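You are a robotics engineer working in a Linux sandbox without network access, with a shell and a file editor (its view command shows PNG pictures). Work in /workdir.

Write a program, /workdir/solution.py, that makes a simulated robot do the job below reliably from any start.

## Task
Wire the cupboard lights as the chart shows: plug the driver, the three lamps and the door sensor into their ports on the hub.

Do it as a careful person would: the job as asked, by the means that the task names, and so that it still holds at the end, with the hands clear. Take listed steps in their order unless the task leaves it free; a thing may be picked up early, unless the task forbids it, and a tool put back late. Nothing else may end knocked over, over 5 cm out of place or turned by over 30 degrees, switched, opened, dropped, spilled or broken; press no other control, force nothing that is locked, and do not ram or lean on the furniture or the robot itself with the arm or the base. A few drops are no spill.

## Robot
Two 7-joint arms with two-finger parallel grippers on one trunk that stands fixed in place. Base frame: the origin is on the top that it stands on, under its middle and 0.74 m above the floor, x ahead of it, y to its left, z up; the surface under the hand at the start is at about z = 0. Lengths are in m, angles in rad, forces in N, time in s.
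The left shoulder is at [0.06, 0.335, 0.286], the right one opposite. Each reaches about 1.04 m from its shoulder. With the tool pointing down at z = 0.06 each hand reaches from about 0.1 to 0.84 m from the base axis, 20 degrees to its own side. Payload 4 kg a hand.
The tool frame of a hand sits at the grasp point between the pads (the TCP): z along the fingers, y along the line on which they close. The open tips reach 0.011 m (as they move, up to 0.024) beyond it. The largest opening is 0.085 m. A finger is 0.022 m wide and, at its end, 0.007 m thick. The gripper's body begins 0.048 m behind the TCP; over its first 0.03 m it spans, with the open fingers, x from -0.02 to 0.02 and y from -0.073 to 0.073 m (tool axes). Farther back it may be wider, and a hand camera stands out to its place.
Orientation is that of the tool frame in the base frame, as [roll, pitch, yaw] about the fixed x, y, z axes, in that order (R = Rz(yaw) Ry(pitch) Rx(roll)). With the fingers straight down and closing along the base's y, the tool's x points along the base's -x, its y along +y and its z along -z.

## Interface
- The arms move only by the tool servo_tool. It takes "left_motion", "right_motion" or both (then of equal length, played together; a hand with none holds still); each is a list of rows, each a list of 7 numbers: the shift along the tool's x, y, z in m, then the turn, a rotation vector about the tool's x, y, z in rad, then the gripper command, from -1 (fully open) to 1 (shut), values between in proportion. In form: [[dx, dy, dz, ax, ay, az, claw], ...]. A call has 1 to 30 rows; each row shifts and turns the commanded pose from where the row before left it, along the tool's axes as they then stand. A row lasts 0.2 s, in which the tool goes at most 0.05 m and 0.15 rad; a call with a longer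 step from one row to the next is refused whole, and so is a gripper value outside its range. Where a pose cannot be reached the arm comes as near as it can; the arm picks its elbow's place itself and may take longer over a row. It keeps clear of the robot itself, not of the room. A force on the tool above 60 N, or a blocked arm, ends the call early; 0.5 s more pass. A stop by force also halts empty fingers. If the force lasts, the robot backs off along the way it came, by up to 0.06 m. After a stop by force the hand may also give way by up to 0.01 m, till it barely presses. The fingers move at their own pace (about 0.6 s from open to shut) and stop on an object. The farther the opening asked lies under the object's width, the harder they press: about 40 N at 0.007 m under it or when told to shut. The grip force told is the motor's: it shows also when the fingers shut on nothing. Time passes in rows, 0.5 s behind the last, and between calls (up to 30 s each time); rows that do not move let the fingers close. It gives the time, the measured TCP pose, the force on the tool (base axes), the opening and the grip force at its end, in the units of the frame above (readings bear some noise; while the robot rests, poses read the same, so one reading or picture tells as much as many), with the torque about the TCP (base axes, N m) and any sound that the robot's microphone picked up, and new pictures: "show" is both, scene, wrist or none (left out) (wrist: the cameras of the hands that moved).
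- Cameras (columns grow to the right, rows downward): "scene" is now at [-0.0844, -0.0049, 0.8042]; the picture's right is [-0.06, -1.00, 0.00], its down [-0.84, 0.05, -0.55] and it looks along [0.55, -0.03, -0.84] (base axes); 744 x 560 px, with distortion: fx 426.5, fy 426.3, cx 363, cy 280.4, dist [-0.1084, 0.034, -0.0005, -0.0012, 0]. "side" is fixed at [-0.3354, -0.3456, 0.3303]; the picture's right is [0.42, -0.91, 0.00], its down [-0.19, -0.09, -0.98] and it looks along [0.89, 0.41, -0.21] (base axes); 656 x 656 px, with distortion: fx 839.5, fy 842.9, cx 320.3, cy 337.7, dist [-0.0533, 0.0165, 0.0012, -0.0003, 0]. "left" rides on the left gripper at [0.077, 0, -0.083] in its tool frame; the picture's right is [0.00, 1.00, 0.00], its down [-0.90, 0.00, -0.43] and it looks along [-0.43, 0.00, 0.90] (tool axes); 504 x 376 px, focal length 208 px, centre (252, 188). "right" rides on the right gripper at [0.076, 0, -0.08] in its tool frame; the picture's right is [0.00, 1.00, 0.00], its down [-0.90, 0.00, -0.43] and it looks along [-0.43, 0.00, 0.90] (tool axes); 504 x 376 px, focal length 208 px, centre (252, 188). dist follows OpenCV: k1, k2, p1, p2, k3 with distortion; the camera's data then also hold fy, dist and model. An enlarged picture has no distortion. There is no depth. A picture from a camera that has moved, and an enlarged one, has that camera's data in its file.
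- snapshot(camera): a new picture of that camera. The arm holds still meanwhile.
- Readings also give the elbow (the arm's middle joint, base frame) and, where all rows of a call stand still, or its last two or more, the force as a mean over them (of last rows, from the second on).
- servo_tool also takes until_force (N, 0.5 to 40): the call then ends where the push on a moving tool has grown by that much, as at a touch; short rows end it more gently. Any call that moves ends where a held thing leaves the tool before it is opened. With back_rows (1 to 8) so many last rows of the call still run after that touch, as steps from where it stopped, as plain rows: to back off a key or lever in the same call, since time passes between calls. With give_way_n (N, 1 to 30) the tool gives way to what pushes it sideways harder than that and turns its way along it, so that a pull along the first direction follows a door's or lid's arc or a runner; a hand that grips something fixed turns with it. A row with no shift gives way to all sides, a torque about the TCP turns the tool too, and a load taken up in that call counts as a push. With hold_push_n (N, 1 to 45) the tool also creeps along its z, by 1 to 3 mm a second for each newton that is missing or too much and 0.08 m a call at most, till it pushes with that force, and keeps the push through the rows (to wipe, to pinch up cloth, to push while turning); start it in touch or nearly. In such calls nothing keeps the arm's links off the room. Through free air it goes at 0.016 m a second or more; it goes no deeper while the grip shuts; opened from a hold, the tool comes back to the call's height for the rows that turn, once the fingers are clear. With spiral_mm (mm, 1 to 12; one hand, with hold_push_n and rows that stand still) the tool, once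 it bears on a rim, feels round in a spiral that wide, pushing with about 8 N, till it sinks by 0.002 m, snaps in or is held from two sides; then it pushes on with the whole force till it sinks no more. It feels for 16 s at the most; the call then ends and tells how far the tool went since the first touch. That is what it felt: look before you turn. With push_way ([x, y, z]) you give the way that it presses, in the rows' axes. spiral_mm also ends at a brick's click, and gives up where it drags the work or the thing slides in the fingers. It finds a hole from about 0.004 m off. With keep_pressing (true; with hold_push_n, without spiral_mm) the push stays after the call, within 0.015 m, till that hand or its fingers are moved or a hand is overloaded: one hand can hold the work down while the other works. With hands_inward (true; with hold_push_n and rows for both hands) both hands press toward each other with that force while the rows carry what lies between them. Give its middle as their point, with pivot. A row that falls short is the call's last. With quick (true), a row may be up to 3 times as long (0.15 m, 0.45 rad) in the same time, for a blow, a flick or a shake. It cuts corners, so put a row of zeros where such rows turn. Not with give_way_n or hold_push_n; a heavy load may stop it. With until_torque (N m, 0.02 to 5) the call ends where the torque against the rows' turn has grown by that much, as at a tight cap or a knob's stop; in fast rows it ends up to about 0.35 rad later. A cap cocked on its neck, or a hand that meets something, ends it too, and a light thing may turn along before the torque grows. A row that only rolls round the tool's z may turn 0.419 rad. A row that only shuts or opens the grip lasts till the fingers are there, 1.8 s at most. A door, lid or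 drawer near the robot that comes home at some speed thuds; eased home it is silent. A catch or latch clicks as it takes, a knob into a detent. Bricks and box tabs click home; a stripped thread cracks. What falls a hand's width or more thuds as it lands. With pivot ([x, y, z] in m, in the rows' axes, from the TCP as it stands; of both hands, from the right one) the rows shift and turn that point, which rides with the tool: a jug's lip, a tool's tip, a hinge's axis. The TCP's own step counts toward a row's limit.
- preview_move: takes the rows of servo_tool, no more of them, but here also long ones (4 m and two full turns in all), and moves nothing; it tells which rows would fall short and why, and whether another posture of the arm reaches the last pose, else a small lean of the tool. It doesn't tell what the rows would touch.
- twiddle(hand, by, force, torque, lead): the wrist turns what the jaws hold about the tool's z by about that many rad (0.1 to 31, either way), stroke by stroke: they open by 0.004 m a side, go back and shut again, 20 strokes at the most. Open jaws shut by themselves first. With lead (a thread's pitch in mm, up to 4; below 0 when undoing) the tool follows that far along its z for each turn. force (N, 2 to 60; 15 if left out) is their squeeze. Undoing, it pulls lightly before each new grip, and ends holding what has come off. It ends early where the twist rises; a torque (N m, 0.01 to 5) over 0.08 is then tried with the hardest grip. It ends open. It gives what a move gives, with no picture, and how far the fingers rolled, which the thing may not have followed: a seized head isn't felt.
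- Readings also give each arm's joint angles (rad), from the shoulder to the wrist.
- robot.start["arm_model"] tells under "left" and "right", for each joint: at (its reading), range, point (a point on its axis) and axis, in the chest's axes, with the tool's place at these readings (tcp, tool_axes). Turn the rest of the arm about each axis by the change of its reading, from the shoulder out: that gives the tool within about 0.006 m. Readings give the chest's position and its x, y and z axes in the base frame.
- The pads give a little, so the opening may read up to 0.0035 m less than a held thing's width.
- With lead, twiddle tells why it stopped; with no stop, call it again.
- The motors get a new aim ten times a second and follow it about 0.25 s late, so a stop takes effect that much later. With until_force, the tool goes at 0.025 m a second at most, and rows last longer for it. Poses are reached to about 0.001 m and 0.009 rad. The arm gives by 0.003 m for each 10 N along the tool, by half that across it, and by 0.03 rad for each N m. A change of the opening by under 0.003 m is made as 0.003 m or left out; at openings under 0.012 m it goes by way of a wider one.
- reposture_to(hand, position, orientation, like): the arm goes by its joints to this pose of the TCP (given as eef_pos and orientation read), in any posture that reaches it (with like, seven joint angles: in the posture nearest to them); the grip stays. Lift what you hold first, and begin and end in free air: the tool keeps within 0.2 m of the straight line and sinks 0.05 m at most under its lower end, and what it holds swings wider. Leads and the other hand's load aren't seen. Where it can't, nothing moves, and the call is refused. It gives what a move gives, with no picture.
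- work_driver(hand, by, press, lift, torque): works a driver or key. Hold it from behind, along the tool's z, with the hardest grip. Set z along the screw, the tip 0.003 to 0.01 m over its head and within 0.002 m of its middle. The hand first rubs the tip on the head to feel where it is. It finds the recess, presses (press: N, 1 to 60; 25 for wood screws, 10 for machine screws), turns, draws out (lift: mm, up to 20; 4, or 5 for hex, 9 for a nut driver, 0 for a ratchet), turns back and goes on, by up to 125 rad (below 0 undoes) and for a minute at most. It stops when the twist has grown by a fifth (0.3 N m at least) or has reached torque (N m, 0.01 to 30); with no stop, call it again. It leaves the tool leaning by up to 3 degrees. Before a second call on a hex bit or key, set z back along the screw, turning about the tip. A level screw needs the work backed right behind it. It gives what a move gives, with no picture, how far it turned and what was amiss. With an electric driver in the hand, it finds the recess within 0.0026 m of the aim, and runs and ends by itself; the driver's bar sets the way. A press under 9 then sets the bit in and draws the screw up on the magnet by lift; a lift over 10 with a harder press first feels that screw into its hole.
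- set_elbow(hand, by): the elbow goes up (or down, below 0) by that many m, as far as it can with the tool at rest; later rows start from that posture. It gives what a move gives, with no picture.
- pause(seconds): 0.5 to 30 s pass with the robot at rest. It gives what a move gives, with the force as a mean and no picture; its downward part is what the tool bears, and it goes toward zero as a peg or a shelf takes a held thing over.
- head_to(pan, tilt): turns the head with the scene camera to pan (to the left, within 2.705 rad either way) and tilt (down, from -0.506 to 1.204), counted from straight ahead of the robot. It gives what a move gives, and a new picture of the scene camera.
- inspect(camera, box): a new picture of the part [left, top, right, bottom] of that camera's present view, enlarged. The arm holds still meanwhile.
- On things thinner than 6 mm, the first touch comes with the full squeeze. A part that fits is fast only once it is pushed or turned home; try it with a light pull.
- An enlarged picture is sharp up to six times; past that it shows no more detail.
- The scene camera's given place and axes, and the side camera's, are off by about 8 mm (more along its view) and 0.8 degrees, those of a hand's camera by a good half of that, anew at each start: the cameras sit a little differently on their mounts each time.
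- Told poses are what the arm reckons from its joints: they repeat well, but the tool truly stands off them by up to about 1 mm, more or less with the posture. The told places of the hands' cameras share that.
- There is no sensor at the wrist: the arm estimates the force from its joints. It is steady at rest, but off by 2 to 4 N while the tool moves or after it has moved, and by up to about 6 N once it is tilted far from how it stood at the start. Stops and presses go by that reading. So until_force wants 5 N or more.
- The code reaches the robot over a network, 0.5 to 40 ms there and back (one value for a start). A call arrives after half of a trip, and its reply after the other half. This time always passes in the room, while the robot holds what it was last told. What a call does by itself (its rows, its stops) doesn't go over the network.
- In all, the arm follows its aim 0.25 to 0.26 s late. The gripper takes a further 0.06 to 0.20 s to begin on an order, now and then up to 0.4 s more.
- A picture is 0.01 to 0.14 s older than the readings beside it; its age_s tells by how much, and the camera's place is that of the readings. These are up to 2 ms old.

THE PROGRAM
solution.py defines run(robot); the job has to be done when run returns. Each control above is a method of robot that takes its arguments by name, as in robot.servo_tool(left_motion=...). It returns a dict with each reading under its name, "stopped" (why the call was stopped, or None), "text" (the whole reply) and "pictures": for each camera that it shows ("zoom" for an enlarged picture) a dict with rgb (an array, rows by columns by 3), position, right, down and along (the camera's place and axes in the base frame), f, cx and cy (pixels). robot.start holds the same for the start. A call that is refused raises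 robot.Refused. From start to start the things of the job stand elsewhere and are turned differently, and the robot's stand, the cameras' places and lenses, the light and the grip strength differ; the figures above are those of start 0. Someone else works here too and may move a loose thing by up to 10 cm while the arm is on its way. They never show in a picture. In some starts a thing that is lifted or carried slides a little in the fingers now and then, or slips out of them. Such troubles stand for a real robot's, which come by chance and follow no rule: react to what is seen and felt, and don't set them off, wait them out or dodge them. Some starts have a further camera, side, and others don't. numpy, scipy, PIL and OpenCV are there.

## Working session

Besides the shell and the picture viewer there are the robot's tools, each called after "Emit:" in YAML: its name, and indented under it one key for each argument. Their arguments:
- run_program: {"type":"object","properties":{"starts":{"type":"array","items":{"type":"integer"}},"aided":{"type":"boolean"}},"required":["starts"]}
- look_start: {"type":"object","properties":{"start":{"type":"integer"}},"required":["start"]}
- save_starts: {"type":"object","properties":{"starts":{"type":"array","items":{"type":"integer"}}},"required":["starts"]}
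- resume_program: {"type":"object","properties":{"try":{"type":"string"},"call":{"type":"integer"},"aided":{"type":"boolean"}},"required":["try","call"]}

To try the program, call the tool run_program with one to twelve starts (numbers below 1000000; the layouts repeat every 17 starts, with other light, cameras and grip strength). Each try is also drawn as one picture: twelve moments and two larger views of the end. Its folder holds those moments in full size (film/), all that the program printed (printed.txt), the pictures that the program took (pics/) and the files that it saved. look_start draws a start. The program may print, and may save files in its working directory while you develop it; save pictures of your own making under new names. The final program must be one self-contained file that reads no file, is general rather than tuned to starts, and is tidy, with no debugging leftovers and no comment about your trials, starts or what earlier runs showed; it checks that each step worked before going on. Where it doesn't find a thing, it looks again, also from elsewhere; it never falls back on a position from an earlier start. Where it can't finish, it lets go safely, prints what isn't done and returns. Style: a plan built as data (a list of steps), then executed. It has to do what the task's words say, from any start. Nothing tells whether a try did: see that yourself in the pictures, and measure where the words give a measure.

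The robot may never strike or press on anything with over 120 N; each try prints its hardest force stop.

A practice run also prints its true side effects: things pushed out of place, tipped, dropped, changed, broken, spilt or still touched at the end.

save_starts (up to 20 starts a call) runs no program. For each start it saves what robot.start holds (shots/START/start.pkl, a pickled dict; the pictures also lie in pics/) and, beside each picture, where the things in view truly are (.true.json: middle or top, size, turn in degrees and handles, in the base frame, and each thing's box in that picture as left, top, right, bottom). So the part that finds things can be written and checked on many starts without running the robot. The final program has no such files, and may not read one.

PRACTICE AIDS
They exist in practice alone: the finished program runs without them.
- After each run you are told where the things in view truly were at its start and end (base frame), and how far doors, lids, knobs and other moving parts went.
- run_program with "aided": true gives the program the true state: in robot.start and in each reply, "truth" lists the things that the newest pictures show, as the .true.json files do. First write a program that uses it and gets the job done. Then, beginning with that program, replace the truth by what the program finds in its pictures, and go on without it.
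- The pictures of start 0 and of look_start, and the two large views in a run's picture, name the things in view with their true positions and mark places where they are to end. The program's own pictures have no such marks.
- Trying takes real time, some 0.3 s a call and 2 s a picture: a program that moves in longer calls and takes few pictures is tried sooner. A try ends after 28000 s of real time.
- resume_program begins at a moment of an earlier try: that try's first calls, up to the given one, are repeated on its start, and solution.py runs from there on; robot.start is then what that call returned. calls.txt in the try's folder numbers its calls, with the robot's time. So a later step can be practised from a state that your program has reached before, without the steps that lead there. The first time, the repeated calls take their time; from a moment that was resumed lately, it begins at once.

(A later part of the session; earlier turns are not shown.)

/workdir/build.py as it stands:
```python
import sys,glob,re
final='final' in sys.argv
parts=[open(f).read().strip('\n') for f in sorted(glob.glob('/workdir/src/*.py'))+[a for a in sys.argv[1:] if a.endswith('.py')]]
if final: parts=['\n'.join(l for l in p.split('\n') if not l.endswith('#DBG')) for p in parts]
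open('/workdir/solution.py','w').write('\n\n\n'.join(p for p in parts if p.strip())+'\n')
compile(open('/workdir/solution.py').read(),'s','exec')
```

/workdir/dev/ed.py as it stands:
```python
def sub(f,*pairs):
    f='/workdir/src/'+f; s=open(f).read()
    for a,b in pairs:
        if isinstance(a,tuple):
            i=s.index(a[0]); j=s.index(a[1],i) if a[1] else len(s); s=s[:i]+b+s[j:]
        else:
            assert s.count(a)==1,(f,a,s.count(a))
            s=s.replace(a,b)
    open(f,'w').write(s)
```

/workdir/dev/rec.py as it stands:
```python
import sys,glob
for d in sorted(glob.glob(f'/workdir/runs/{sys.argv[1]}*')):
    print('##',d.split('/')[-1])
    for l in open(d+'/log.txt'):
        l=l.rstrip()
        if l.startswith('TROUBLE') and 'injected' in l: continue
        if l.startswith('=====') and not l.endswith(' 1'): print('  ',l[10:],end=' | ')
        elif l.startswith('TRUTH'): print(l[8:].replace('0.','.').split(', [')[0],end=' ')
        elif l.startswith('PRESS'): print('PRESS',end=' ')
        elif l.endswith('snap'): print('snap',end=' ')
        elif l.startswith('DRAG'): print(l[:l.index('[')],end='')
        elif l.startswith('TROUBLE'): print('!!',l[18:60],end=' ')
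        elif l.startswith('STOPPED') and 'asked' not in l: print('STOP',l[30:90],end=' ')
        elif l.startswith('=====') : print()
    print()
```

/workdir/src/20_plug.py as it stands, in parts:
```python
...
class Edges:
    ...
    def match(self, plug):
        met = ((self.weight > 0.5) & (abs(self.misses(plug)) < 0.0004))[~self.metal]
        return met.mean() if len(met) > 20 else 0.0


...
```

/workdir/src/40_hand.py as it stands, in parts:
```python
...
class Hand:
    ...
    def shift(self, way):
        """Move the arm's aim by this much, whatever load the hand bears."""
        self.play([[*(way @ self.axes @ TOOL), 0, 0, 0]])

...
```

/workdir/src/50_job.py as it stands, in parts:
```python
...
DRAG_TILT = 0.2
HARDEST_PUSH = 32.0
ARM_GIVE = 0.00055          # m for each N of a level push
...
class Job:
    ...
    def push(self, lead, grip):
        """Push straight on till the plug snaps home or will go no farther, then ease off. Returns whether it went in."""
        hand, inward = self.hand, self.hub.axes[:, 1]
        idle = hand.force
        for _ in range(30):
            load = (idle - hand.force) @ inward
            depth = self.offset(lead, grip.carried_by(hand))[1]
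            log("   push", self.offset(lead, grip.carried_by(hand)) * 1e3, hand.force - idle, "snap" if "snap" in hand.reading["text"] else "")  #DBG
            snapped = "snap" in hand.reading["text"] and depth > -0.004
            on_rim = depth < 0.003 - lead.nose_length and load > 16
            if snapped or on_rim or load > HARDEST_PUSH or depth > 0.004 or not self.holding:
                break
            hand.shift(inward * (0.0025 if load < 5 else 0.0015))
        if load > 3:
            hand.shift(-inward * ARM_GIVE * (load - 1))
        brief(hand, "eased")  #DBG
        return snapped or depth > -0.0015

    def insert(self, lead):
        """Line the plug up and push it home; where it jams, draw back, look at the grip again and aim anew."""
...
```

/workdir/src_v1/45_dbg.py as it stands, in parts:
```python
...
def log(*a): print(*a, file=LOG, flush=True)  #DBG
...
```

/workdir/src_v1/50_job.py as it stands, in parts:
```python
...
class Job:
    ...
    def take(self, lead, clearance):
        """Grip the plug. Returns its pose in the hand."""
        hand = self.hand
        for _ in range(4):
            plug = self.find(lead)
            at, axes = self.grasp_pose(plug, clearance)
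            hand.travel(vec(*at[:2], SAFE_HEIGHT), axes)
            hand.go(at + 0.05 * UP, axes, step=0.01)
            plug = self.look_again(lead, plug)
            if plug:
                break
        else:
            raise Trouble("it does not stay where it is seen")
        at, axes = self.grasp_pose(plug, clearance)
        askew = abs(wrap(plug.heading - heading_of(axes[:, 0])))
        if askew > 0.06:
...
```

```bash
cd /workdir && grep -B4 -A4 "left the tool" runs/018_start5/log.txt | cut -c1-260; sed -n '/^PRESS/,$p' runs/018_start5/log.txt | cut -c1-200; sed -n '/^PRESS/,$p' runs/018_start1/log.txt | cut -c1-120 | tail -8;  sed -n '/blue plug (port 4) 2/,/port 4) 3/p' runs/018_start3/log.txt | cut -c1-120 | head -12
```

```text
carry t 186.8 [592.9 -69.7  65.4] [-90.8  -0.2  -0. ] F [-1.4 -0.7 -0.6] w 0.016 j7 -123 []
carry t 192.2 [ 593.1 -118.3   65. ] [89.9  0.2 -0.2] F [-1.3  1.   0.1] w 0.016 j7 36 []
carry t 198.5 [ 448.6 -118.7   66.4] [90.   0.   0.1] F [-0.6  0.5  0.5] w 0.016 j7 18 []
INJECT t 199.4 [ 449.  -118.6   57.1] [90.   0.2 -0.2] F [-0.8  0.7 -0.3] w 0.016 j7 17 []
STOPPED stopped in row 1 (right hand): the held thing left the tool; the commanded pose is now the measured one
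TROUBLE wire port 3 injected drop
home yellow [  2.7 -15.   -3.9] [452.  -90.3  32.8] [89.8  0.1 -0.2] m=0.06
===== the yellow plug (port 3) 2
candidate [ 461.4 -105.8   24.4]
PRESS
down t 378.0 [335.5 -93.4  56.5] [90.2  0.  -0. ] F [-1.4  0.7 -0.6] w 0.0216 j7 -4 []
  wanted [335.3 -93.9  56.6]
shut t 379.0 [335.5 -93.2  56.6] [90.3  0.   0.1] F [-4.3  1.  -0.6] w 0.016 j7 -3 []
   push [-0.  -0.6  0. ] [0. 0. 0.] 
   push [-0.  -0.5 -0. ] [-0.9 -4.4  1.9] 
   push [-0.  -0.5 -0.1] [-1.1 -8.1  3.2] 
   push [ 0.  -0.3 -0.2] [ -0.5 -10.1   3.8] 
   push [ 0.1 -0.2 -0.2] [ -1.2 -12.    5.1] 
   push [ 0.1 -0.1 -0.2] [ -1.8 -15.9   6.1] 
   push [ 0.2 -0.1 -0.2] [ -2.4 -17.5   6.6] 
   push [ 0.2 -0.1 -0.3] [ -1.5 -19.4   7.2] 
   push [ 0.2  0.  -0.3] [ -1.5 -23.3   7.9] 
   push [ 0.1  0.1 -0.3] [ -2.2 -24.6   8.3] 
   push [ 0.2  0.  -0.4] [ -1.2 -26.4   8.7] 
   push [ 0.2  0.1 -0.4] [ -1.6 -27.7   9. ] 
   push [ 0.3  0.  -0.4] [ -1.8 -28.9   9.5] 
   push [ 0.2  0.1 -0.4] [ -3.2 -29.2   9.4] 
   push [ 0.3  0.1 -0.5] [ -2.7 -28.8   9.2] 
   push [ 0.2  0.1 -0.7] [ -3.1 -29.2   8.8] 
   push [ 0.1  0.  -0.7] [ -3.6 -29.6   8.7] 
   push [ 0.2  0.  -0.7] [ -3.3 -29.4   8.9] 
   push [ 0.1  0.  -0.7] [ -4.9 -29.9   9.4] 
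   push [ 0.1  0.  -0.7] [ -4.5 -30.2   9.4] 
   push [ 0.2  0.  -0.8] [ -3.4 -30.    9.1] 
   push [ 0.2  0.  -0.8] [ -4.8 -30.5   9.4] 
   push [ 0.4 -0.1 -0.6] [ -4.3 -30.1   9.1] 
   push [ 0.4 -0.  -0.6] [ -5.3 -30.4   9.1] 
STOPPED stopped in row 1 (right hand): the arm was blocked; the commanded pose is now the measured one
   push [ 0.4 -0.2 -0.6] [ 1.5 -2.9  1.1] 
   push [ 0.3 -0.3 -0.6] [ 1.7 -6.1  2. ] 
   push [ 0.3 -0.3 -0.7] [ 1.7 -9.6  2.9] 
   push [ 0.3 -0.3 -0.7] [  1.  -11.3   3.2] 
   push [ 0.3 -0.3 -0.7] [  2.  -13.3   3.6] 
   push [ 0.4 -0.2 -0.8] [  0.5 -16.6   4.8] 
eased t 402.6 [335.7 -90.8  58.3] [89.8  5.5  0.1] F [-3.5 -4.3  1.3] w 0.016 j7 -5 []
home black [ 0.   0.  -0.7] [335.4 -75.3  36. ] [90.2  0.7  0.1] m=0.98
   push [ 0.3  2.4 -1.4] [  3.3 -27.8   4.6] 
   push [ 0.3  2.6 -1.4] [  4.8 -28.5   3.8] 
   push [ 0.5  3.1 -1.5] [  4.8 -28.5   2.3] 
   push [ 0.5  3.3 -1.7] [  4.6 -28.8   2.4] 
   push [ 0.4  3.9 -1.4] [  4.7 -28.3   2.4] 
   push [ 0.4  4.5 -1.7] [  4.3 -27.9   2.9] 
eased t 516.9 [335.  -88.8  56.6] [89.3  2.9  0.5] F [ -0.4 -28.    4.6] w 0.016 j7 7 []
home black [ 0.2  0.1 -0. ] [334.8 -75.4  36.6] [90.1 -0.3 -0. ] m=0.98
===== the blue plug (port 4) 2
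candidate [ 645.3 -148.    23.6]
identified [ 662.3 -152.4    7.7] [ 0.4  7.  29.8] m=0.99
hover [ 661.9 -152.4    8.6] [ 0.5  4.6 29.2] m=0.92
TRUTH [([0.653, -0.153, 0.011], -2.0, 85, [-0.001, 0.022])]
STOPPED stopped in row 7 (right hand): the force on the tool changed by as much as was asked; the commanded pose now lie
down t 274.7 [ 644.4 -151.9   35.7] [0.7 0.2 0. ] F [1.2 2.7 3.3] w 0.026 j7 -35 []
  wanted [ 644.  -152.5   31.5]
DRAG -179 [0, 0, 0, 0, 0, 0]
STOPPED stopped in row 8 (right hand): the force on the tool changed by as much as was asked; the commanded pose now lie
touch t 284.1 [ 659.4 -151.4   44.6] [ 0.4 11.1 -0. ] F [-1.2  1.1  0. ] w 0.0 j7 -25 []
  wanted [ 658.8 -152.4   44. ]
```

```bash
cd /workdir && python - <<'E'
import glob,re,numpy as np
R={};EZ=[]
for f in glob.glob('/workdir/runs/0[01][289]_*/log.txt'):
    prev=0
    for l in open(f):
        if l.startswith('====='): col=l.split()[2]; prev=0
        m=re.match(r'   push \[(.*?)\] \[(.*?)\] (\w*)',l)
        if m:
            F=-float(m.group(2).split()[1])
            if m.group(3): R.setdefault(col,[]).append(prev)
            prev=max(prev,F)
for c,r in R.items(): print(c,len(r),np.percentile(r,[0,50,90,100]))
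E
```

```text
black 32 [12.3  15.1  16.29 16.8 ]
red 32 [13.4  14.85 16.   17.3 ]
yellow 32 [13.1  15.25 16.17 17.  ]
blue 32 [13.8 15.6 16.7 19.1]
green 32 [12.9  15.05 16.5  18.2 ]
```

```bash
cd /workdir && python - <<'E'
import sys; sys.path.insert(0,'dev')
from ed import sub
sub('50_job.py',
("HARDEST_PUSH = 32.0","HARDEST_PUSH = 24.0"),
("        for _ in range(30):\n            load","        for _ in range(25):\n            load"),
('''        if load > 3:
            hand.shift(-inward * ARM_GIVE * (load - 1))
''','''        for _ in range(4):
            load = (idle - hand.force) @ inward
            if load > 6:
                hand.shift(-inward * ARM_GIVE * (load - 1))
'''))
E
python build.py dev/inject.py
```

```text
(no output)
```

Emit:
run_program:
  starts: [6,7,9,10,11,12]
  aided: true

```text
start 6: the program ran to its end; ended at 366 s after 304 calls; force stops 0; side effects: none; picture: runs/019_start6/film.png
truly, at the start (base frame, m): driver lead middle [0.138, -0.027, 0.02]; driver plug middle [0.184, -0.093, 0.025], turned -87.0 degrees; left lamp lead middle [0.352, 0.029, 0.02]; left lamp plug middle [0.246, -0.05, 0.025], turned 178.0 degrees; middle lamp lead middle [0.65, 0.063, 0.02]; middle lamp plug middle [0.638, -0.072, 0.025], turned -174.0 degrees; right lamp lead middle [0.787, -0.024, 0.02]; right lamp plug middle [0.681, -0.074, 0.025], turned 178.0 degrees; sensor lead middle [0.904, -0.049, 0.02]; sensor plug middle [0.732, -0.112, 0.025], turned 84.0 degrees; wiring chart middle [0.447, 0.259, 0.133], turned -7.0 degrees
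truly, at the end (base frame, m): driver lead middle [0.255, -0.074, 0.022]; driver plug middle [0.335, -0.085, 0.037], turned 0.0 degrees; left lamp lead middle [0.343, -0.043, 0.026]; left lamp plug middle [0.373, -0.084, 0.037], turned 0.0 degrees; middle lamp lead middle [0.535, -0.048, 0.023]; middle lamp plug middle [0.449, -0.084, 0.037], turned 0.0 degrees; right lamp lead middle [0.619, -0.068, 0.022]; right lamp plug middle [0.487, -0.084, 0.037], turned 0.0 degrees; sensor lead middle [0.756, -0.112, 0.024]; sensor plug middle [0.525, -0.082, 0.037], turned 0.0 degrees; wiring chart middle [0.447, 0.259, 0.133], turned -7.0 degrees
The chart shows: the black plug (port IN), the red plug (port 1), the yellow plug (port 3), the blue plug (port 4), the green plug (port S)
wire port IN: injected drop
wire port 1: injected drop
wire port 3: injected drop
wire port 4: injected drop
wire port S: injected drop
All five plugs are in their ports.

start 7: the program ran to its end; ended at 383 s after 321 calls; force stops 0; side effects: none; picture: runs/019_start7/film.png
truly, at the start (base frame, m): driver lead middle [0.142, -0.006, 0.02]; driver plug middle [0.198, -0.063, 0.025], turned -93.0 degrees; left lamp lead middle [0.361, 0.02, 0.02]; left lamp plug middle [0.262, -0.08, 0.025], turned 175.0 degrees; middle lamp lead middle [0.638, 0.043, 0.02]; middle lamp plug middle [0.596, -0.092, 0.025], turned 180.0 degrees; right lamp lead middle [0.766, -0.028, 0.02]; right lamp plug middle [0.641, -0.078, 0.025], turned 171.0 degrees; sensor lead middle [0.91, -0.038, 0.02]; sensor plug middle [0.748, -0.085, 0.025], turned 76.0 degrees; wiring chart middle [0.505, 0.252, 0.133], turned -1.0 degrees
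truly, at the end (base frame, m): driver lead middle [0.254, -0.073, 0.022]; driver plug middle [0.335, -0.084, 0.037], turned 0.0 degrees; left lamp lead middle [0.343, -0.043, 0.027]; left lamp plug middle [0.373, -0.084, 0.037], turned 0.0 degrees; middle lamp lead middle [0.536, -0.047, 0.023]; middle lamp plug middle [0.449, -0.084, 0.037], turned 0.0 degrees; right lamp lead middle [0.622, -0.068, 0.021]; right lamp plug middle [0.487, -0.084, 0.037], turned 0.0 degrees; sensor lead middle [0.756, -0.113, 0.023]; sensor plug middle [0.525, -0.082, 0.037], turned 0.0 degrees; wiring chart middle [0.505, 0.252, 0.133], turned -1.0 degrees
The chart shows: the black plug (port IN), the red plug (port 1), the yellow plug (port 3), the blue plug (port 4), the green plug (port S)
wire port IN: injected drop
wire port 1: injected drop
wire port 3: injected drop
wire port 4: injected drop
wire port S: injected drop
All five plugs are in their ports.

start 9: the program ran to its end; ended at 828 s after 656 calls; force stops 0; side effects: none; picture: runs/019_start9/film.png
truly, at the start (base frame, m): driver lead middle [0.131, -0.013, 0.02]; driver plug middle [0.166, -0.077, 0.025], turned -87.0 degrees; left lamp lead middle [0.359, 0.017, 0.02]; left lamp plug middle [0.261, -0.088, 0.025], turned 176.0 degrees; middle lamp lead middle [0.645, 0.067, 0.02]; middle lamp plug middle [0.614, -0.058, 0.025], turned 180.0 degrees; right lamp lead middle [0.786, -0.026, 0.02]; right lamp plug middle [0.672, -0.08, 0.025], turned 170.0 degrees; sensor lead middle [0.915, -0.039, 0.02]; sensor plug middle [0.757, -0.103, 0.025], turned 88.0 degrees; wiring chart middle [0.487, 0.264, 0.133], turned -3.0 degrees
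truly, at the end (base frame, m): driver lead middle [0.272, -0.061, 0.024]; driver plug middle [0.335, -0.085, 0.037], turned 0.0 degrees; left lamp lead middle [0.345, -0.037, 0.024]; left lamp plug middle [0.373, -0.085, 0.036], turned -1.0 degrees; middle lamp lead middle [0.534, -0.048, 0.023]; middle lamp plug middle [0.449, -0.084, 0.037], turned 0.0 degrees; right lamp lead middle [0.619, -0.068, 0.022]; right lamp plug middle [0.487, -0.084, 0.037], turned 0.0 degrees; sensor lead middle [0.755, -0.113, 0.023]; sensor plug middle [0.525, -0.082, 0.037], turned 0.0 degrees; wiring chart middle [0.487, 0.264, 0.133], turned -3.0 degrees
The chart shows: the black plug (port IN), the red plug (port 1), the yellow plug (port 3), the blue plug (port 4), the green plug (port S)
wire port IN: injected drop
wire port 1: injected drop
wire port 1: the fingers cannot get at it
wire port 1: the fingers cannot get at it
wire port 3: injected drop
wire port 4: injected drop
wire port S: injected drop
check port IN: the fingers cannot get at it
All five plugs are in their ports.

start 10: the program ran to its end; ended at 531 s after 428 calls; force stops 0; side effects: none; picture: runs/019_start10/film.png
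truly, at the start (base frame, m): driver lead middle [0.154, -0.038, 0.02]; driver plug middle [0.223, -0.103, 0.025], turned -89.0 degrees; left lamp lead middle [0.351, 0.029, 0.02]; left lamp plug middle [0.248, -0.051, 0.025], turned -179.0 degrees; middle lamp lead middle [0.638, 0.05, 0.02]; middle lamp plug middle [0.591, -0.075, 0.025], turned -179.0 degrees; right lamp lead middle [0.774, -0.021, 0.02]; right lamp plug middle [0.653, -0.063, 0.025], turned 170.0 degrees; sensor lead middle [0.91, -0.036, 0.02]; sensor plug middle [0.746, -0.083, 0.025], turned 90.0 degrees; wiring chart middle [0.56, 0.28, 0.133], turned -10.0 degrees
truly, at the end (base frame, m): driver lead middle [0.254, -0.073, 0.022]; driver plug middle [0.335, -0.085, 0.036], turned 0.0 degrees; left lamp lead middle [0.344, -0.041, 0.025]; left lamp plug middle [0.373, -0.084, 0.037], turned 0.0 degrees; middle lamp lead middle [0.535, -0.048, 0.023]; middle lamp plug middle [0.449, -0.084, 0.037], turned 0.0 degrees; right lamp lead middle [0.622, -0.067, 0.022]; right lamp plug middle [0.487, -0.084, 0.037], turned 0.0 degrees; sensor lead middle [0.757, -0.112, 0.023]; sensor plug middle [0.525, -0.082, 0.037], turned 1.0 degrees; wiring chart middle [0.56, 0.28, 0.133], turned -10.0 degrees
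The chart shows: the black plug (port IN), the red plug (port 1), the yellow plug (port 3), the blue plug (port 4), the green plug (port S)
wire port IN: injected drop
wire port 1: injected drop
wire port 1: the fingers cannot get at it
wire port 3: injected drop
wire port 4: injected drop
wire port S: injected drop
All five plugs are in their ports.

start 11: the program ran to its end; ended at 404 s after 315 calls; force stops 0; side effects: none; picture: runs/019_start11/film.png
truly, at the start (base frame, m): driver lead middle [0.14, -0.029, 0.02]; driver plug middle [0.187, -0.092, 0.025], turned -81.0 degrees; left lamp lead middle [0.345, 0.016, 0.02]; left lamp plug middle [0.245, -0.079, 0.025], turned -175.0 degrees; middle lamp lead middle [0.644, 0.045, 0.02]; middle lamp plug middle [0.608, -0.092, 0.025], turned 178.0 degrees; right lamp lead middle [0.797, -0.024, 0.02]; right lamp plug middle [0.692, -0.078, 0.025], turned 166.0 degrees; sensor lead middle [0.915, -0.042, 0.02]; sensor plug middle [0.758, -0.121, 0.025], turned 84.0 degrees; wiring chart middle [0.473, 0.285, 0.133], turned -6.0 degrees
truly, at the end (base frame, m): driver lead middle [0.254, -0.073, 0.023]; driver plug middle [0.335, -0.084, 0.037], turned 0.0 degrees; left lamp lead middle [0.341, -0.044, 0.027]; left lamp plug middle [0.373, -0.084, 0.037], turned 0.0 degrees; middle lamp lead middle [0.535, -0.048, 0.023]; middle lamp plug middle [0.449, -0.084, 0.037], turned 0.0 degrees; right lamp lead middle [0.618, -0.069, 0.022]; right lamp plug middle [0.487, -0.084, 0.037], turned 0.0 degrees; sensor lead middle [0.756, -0.113, 0.023]; sensor plug middle [0.525, -0.082, 0.037], turned 0.0 degrees; wiring chart middle [0.473, 0.285, 0.133], turned -6.0 degrees
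The chart shows: the black plug (port IN), the red plug (port 1), the yellow plug (port 3), the blue plug (port 4), the green plug (port S)
wire port IN: injected drop
wire port 1: injected drop
wire port 3: injected drop
wire port 4: injected drop
wire port S: injected drop
All five plugs are in their ports.

start 12: the program ran to its end; ended at 372 s after 304 calls; force stops 0; side effects: none; picture: runs/019_start12/film.png
truly, at the start (base frame, m): driver lead middle [0.148, -0.026, 0.02]; driver plug middle [0.213, -0.09, 0.025], turned -93.0 degrees; left lamp lead middle [0.36, 0.022, 0.02]; left lamp plug middle [0.267, -0.073, 0.025], turned -178.0 degrees; middle lamp lead middle [0.649, 0.054, 0.02]; middle lamp plug middle [0.628, -0.084, 0.025], turned -178.0 degrees; right lamp lead middle [0.775, -0.02, 0.02]; right lamp plug middle [0.662, -0.064, 0.025], turned 177.0 degrees; sensor lead middle [0.908, -0.038, 0.02]; sensor plug middle [0.745, -0.073, 0.025], turned 78.0 degrees; wiring chart middle [0.446, 0.289, 0.133], turned 9.0 degrees
truly, at the end (base frame, m): driver lead middle [0.254, -0.073, 0.022]; driver plug middle [0.335, -0.084, 0.037], turned 0.0 degrees; left lamp lead middle [0.342, -0.044, 0.027]; left lamp plug middle [0.373, -0.084, 0.037], turned 0.0 degrees; middle lamp lead middle [0.535, -0.048, 0.023]; middle lamp plug middle [0.449, -0.084, 0.037], turned 0.0 degrees; right lamp lead middle [0.623, -0.066, 0.021]; right lamp plug middle [0.487, -0.084, 0.037], turned 0.0 degrees; sensor lead middle [0.756, -0.113, 0.023]; sensor plug middle [0.525, -0.082, 0.037], turned 0.0 degrees; wiring chart middle [0.446, 0.289, 0.133], turned 9.0 degrees
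The chart shows: the black plug (port IN), the red plug (port 1), the yellow plug (port 3), the blue plug (port 4), the green plug (port S)
wire port IN: injected drop
wire port 1: injected drop
wire port 3: injected drop
wire port 4: injected drop
wire port S: injected drop
All five plugs are in their ports.
```

```bash
cd /workdir && python dev/rec.py 019 | cut -c1-700
```

```text
## 019_start10

   black plug (port IN) 2 | [.227, -.1, .025], 9.0, 90 snap 
   red plug (port 1) 2 | [.352, -.111, .027], 62.0, 90 DRAG 0 [.365, -.115, .027], 56.0, 90 DRAG 86 [.36, -.108, .026], 63.0, 90 DRAG 0 [.365, -.109, .026], 61.0, 90 DRAG 0 [.373, -.112, .026], 55.0, 90 DRAG 0 !! 1 the fingers cannot get at it    red plug (port 1) 3 | [.375, -.111, .026], 57.0, 90 DRAG 0 [.38, -.111, .026], 56.0, 88 snap 
   yellow plug (port 3) 2 | [.587, -.094, .025], -6.0, 88 snap 
   blue plug (port 4) 2 | [.506, -.108, .027], 107.0, 84 snap 
   green plug (port S) 2 | [.747, -.082, .025], 174.0, 90 snap    black plug (port IN) 3 | PRESS 
## 019_start11

   black plug (port IN) 2 | [.185, -.093, .025], 1.0, 90 snap 
   red plug (port 1) 2 | [.267, -.1, .025], -25.0, 88 snap 
   yellow plug (port 3) 2 | [.558, -.115, .026], 23.0, 90 snap 
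   blue plug (port 4) 2 | [.695, -.158, .009], -14.0, 76 DRAG -90 [.695, -.17, .009], -14.0, 81 snap 
   green plug (port S) 2 | [.657, -.093, .025], 132.0, 90 snap 
## 019_start12

   black plug (port IN) 2 | [.313, -.098, .025], 55.0, 90 snap 
   red plug (port 1) 2 | [.283, -.098, .025], -36.0, 90 snap 
   yellow plug (port 3) 2 | [.557, -.115, .026], 2.0, 90 snap 
   blue plug (port 4) 2 | [.669, -.1, .025], -48.0, 90 snap 
   green plug (port S) 2 | [.532, -.107, .026], 12.0, 93 snap 
## 019_start6

   black plug (port IN) 2 | [.329, -.1, .025], 63.0, 90 snap 
   red plug (port 1) 2 | [.287, -.091, .027], 48.0, 90 snap 
   yellow plug (port 3) 2 | [.475, -.099, .027], 94.0, 81 snap 
   blue plug (port 4) 2 | [.653, -.117, .025], 29.0, 90 snap 
   green plug (port S) 2 | [.626, -.104, .025], 144.0, 90 snap 
## 019_start7

   black plug (port IN) 2 | [.305, -.093, .025], 57.0, 90 snap 
   red plug (port 1) 2 | [.284, -.102, .025], -64.0, 90 snap 
   yellow plug (port 3) 2 | [.551, -.113, .026], 26.0, 90 snap 
   blue plug (port 4) 2 | [.644, -.089, .025], -74.0, 90 snap 
   green plug (port S) 2 | [.524, -.109, .025], 127.0, 90 snap    blue plug (port 4) 3 | PRESS 
## 019_start9

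   black plug (port IN) 2 | [.179, -.099, .025], 29.0, 90 snap 
   red plug (port 1) 2 | [.349, -.114, .027], 66.0, 90 DRAG 0 [.349, -.115, .026], 55.0, 90 DRAG 0 [.359, -.115, .025], 51.0, 90 DRAG 0 [.359, -.11, .026], 56.0, 90 DRAG 0 [.364, -.108, .025], 54.0, 90 DRAG 0 !! 1 the fingers cannot get at it    red plug (port 1) 3 | [.363, -.105, .026], 59.0, 90 DRAG 0 [.368, -.104, .025], 57.0, 90 DRAG 0 [.369, -.101, .026], 6.0, 90 DRAG 0 [.369, -.1, .026], 61.0, 90 DRAG 0 [.376, -.1, .025], 58.0, 90 DRAG 0 !! 1 the fingers cannot get at it    red plug (port 1) 4 | [.378, -.098, .026], 61.0, 90 snap 
   yellow plug (port 3) 2 | [.537, -.113, .026], 17.0, 90 snap 
   blue plug (port 4) 2 | [.593, -.122, .026], 8.0, 90 snap 
   green plug (port S) 2 | [.755, -.097, .025], 155.0, 90 snap    black plug (port IN) 3 | [.41, -.09, .028], 37.0, 69 DRAG -90 [.408, -.102, .026], 42.0, 85 DRAG 0 [.409, -.105, .026], 39.0, 87 DRAG 0 [.412, -.108, .026], 36.0, 87 [.412, -.108, .026], 36.0, 87 DRAG 0 !!  IN the fingers cannot get at it    black plug (port IN) 4 | [.413, -.109, .025], 34.0, 87 snap 
```

```bash
cd /workdir && sed -n '/^PRESS/,$p' runs/019_start10/log.txt | cut -c1-120 | (head -6; echo ...; tail -4); echo; grep -E "^=====|^home (black|red)" runs/019_start9/log.txt | cut -c1-100; echo; sed -n '/red plug (port 1) 4/,/yellow plug/p' runs/019_start9/log.txt | grep -vE "push|cand" | cut -c1-130
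```

```text
PRESS
down t 515.2 [334.8 -96.9  57.4] [89.8  0.2 -0.1] F [1.1 1.4 0.8] w 0.022 j7 16 []
  wanted [334.3 -97.   57.6]
shut t 516.3 [334.4 -96.9  57.8] [89.8  0.2 -0.1] F [0.5 1.1 1.1] w 0.0161 j7 16 []
   push [ 0.2 -2.7  0. ] [0. 0. 0.] 
   push [ 0.2 -2.8 -0.1] [-0.4 -3.2  1.1] 
...

===== the black plug (port IN) 1
home black [-0.   0.1 -0. ] [335.3 -75.3  36.4] [89.9 -0.  -0. ] m=0.00
===== the black plug (port IN) 2
home black [0.2 0.2 0.3] [335.5 -75.1  36.8] [89.9  0.1 -0.3] m=1.00
===== the red plug (port 1) 1
home red [-0.  0.  0.] [373.4 -75.4  36.4] [89.9  0.   0. ] m=0.00
===== the red plug (port 1) 2
home red [-6.2 -0.  -0.1] [367.  -75.4  36.3] [88.6 -0.1  0.2] m=0.11
===== the red plug (port 1) 3
home red [ 14.2 -16.6 -11.3] [382.7 -90.7  24.9] [60.  -0.9  0.9] m=0.98
===== the red plug (port 1) 4
home red [ 0.2 -0.1  0.7] [373.5 -75.5  37.4] [89.4  2.   1.9] m=1.00
===== the yellow plug (port 3) 1
===== the yellow plug (port 3) 2
===== the blue plug (port 4) 1
===== the blue plug (port 4) 2
===== the green plug (port S) 1
===== the green plug (port S) 2
home red [ 0.  -0.4  0.3] [373.3 -75.8  37.2] [89.6  2.4  2.6] m=1.00
home black [-2.4 -0.8  0. ] [332.9 -76.1  36.5] [89.7 -0.   0. ] m=0.04
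===== the black plug (port IN) 3
home black [ -4.9 -13.   -0. ] [330.5 -88.4  36.4] [89.8 -0.2  0.2] m=0.07
===== the black plug (port IN) 4
home black [-0.1  0.3  0.2] [335.3 -75.1  36.7] [89.9  0.2  0.4] m=0.98

===== the red plug (port 1) 4
identified [382.4 -90.2  24.1] [60.4  1.4  4.2] m=0.94
hover [382.6 -90.3  25.1] [60.6 -0.1  4.3] m=0.89
TRUTH [([0.378, -0.098, 0.026], 61.0, 90, [0.018, 0.033])]
down t 392.9 [ 374.5 -106.1   47.9] [60.5  0.  -0.1] F [ 0.1 -1.9  4.8] w 0.0219 j7 17 []
  wanted [ 373.8 -106.    46.5]
shut t 393.9 [ 375.  -106.1   47.9] [60.4  0.  -0.3] F [ 2.  -2.   2.8] w 0.0159 j7 17 []
carry t 395.8 [ 373.7 -105.6   81.8] [60.4 -0.1 -0.1] F [ 2.1  0.1 -1. ] w 0.0165 j7 17 []
carry t 396.9 [ 375.2 -117.5   82.6] [60.4 -0.1 -0.1] F [ 3.2  0.8 -1.3] w 0.0165 j7 19 []
carry t 398.2 [ 375.3 -117.8   84.2] [89.9  0.4 -0.2] F [ 1.7  0.8 -0.3] w 0.0165 j7 41 []
carry t 398.9 [ 373.  -118.5   82.9] [89.8  0.2  0.4] F [ 2.6  2.2 -1.5] w 0.0165 j7 41 []
carry t 400.4 [ 373.5 -117.9   59. ] [90.3  0.  -0.2] F [ 2.2 -1.2 -0.4] w 0.0165 j7 40 []
grip [ 17.5   0.  -22.8] [ 0.  -0.1  0. ] m=0.00 seen [ 18.7  -0.1 -21.2] [-0.9 -9.3  3.6] m=0.91
eased t 409.1 [372.9 -98.1  60.3] [89.8  9.8  0.1] F [ 1.  -4.2  1.2] w 0.0165 j7 32 []
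grip [ 18.7  -0.1 -21.2] [-0.9 -9.3  3.6] m=0.91 seen [ 18.8   0.  -21. ] [-0.7 -9.5  4.4] m=0.85
eased t 421.5 [373.3 -90.4  61.9] [89.9  9.8  0.1] F [ 2.2 -4.1  2.1] w 0.0165 j7 31 []
home red [ 0.2 -0.1  0.7] [373.5 -75.5  37.4] [89.4  2.   1.9] m=1.00
===== the yellow plug (port 3) 1
```

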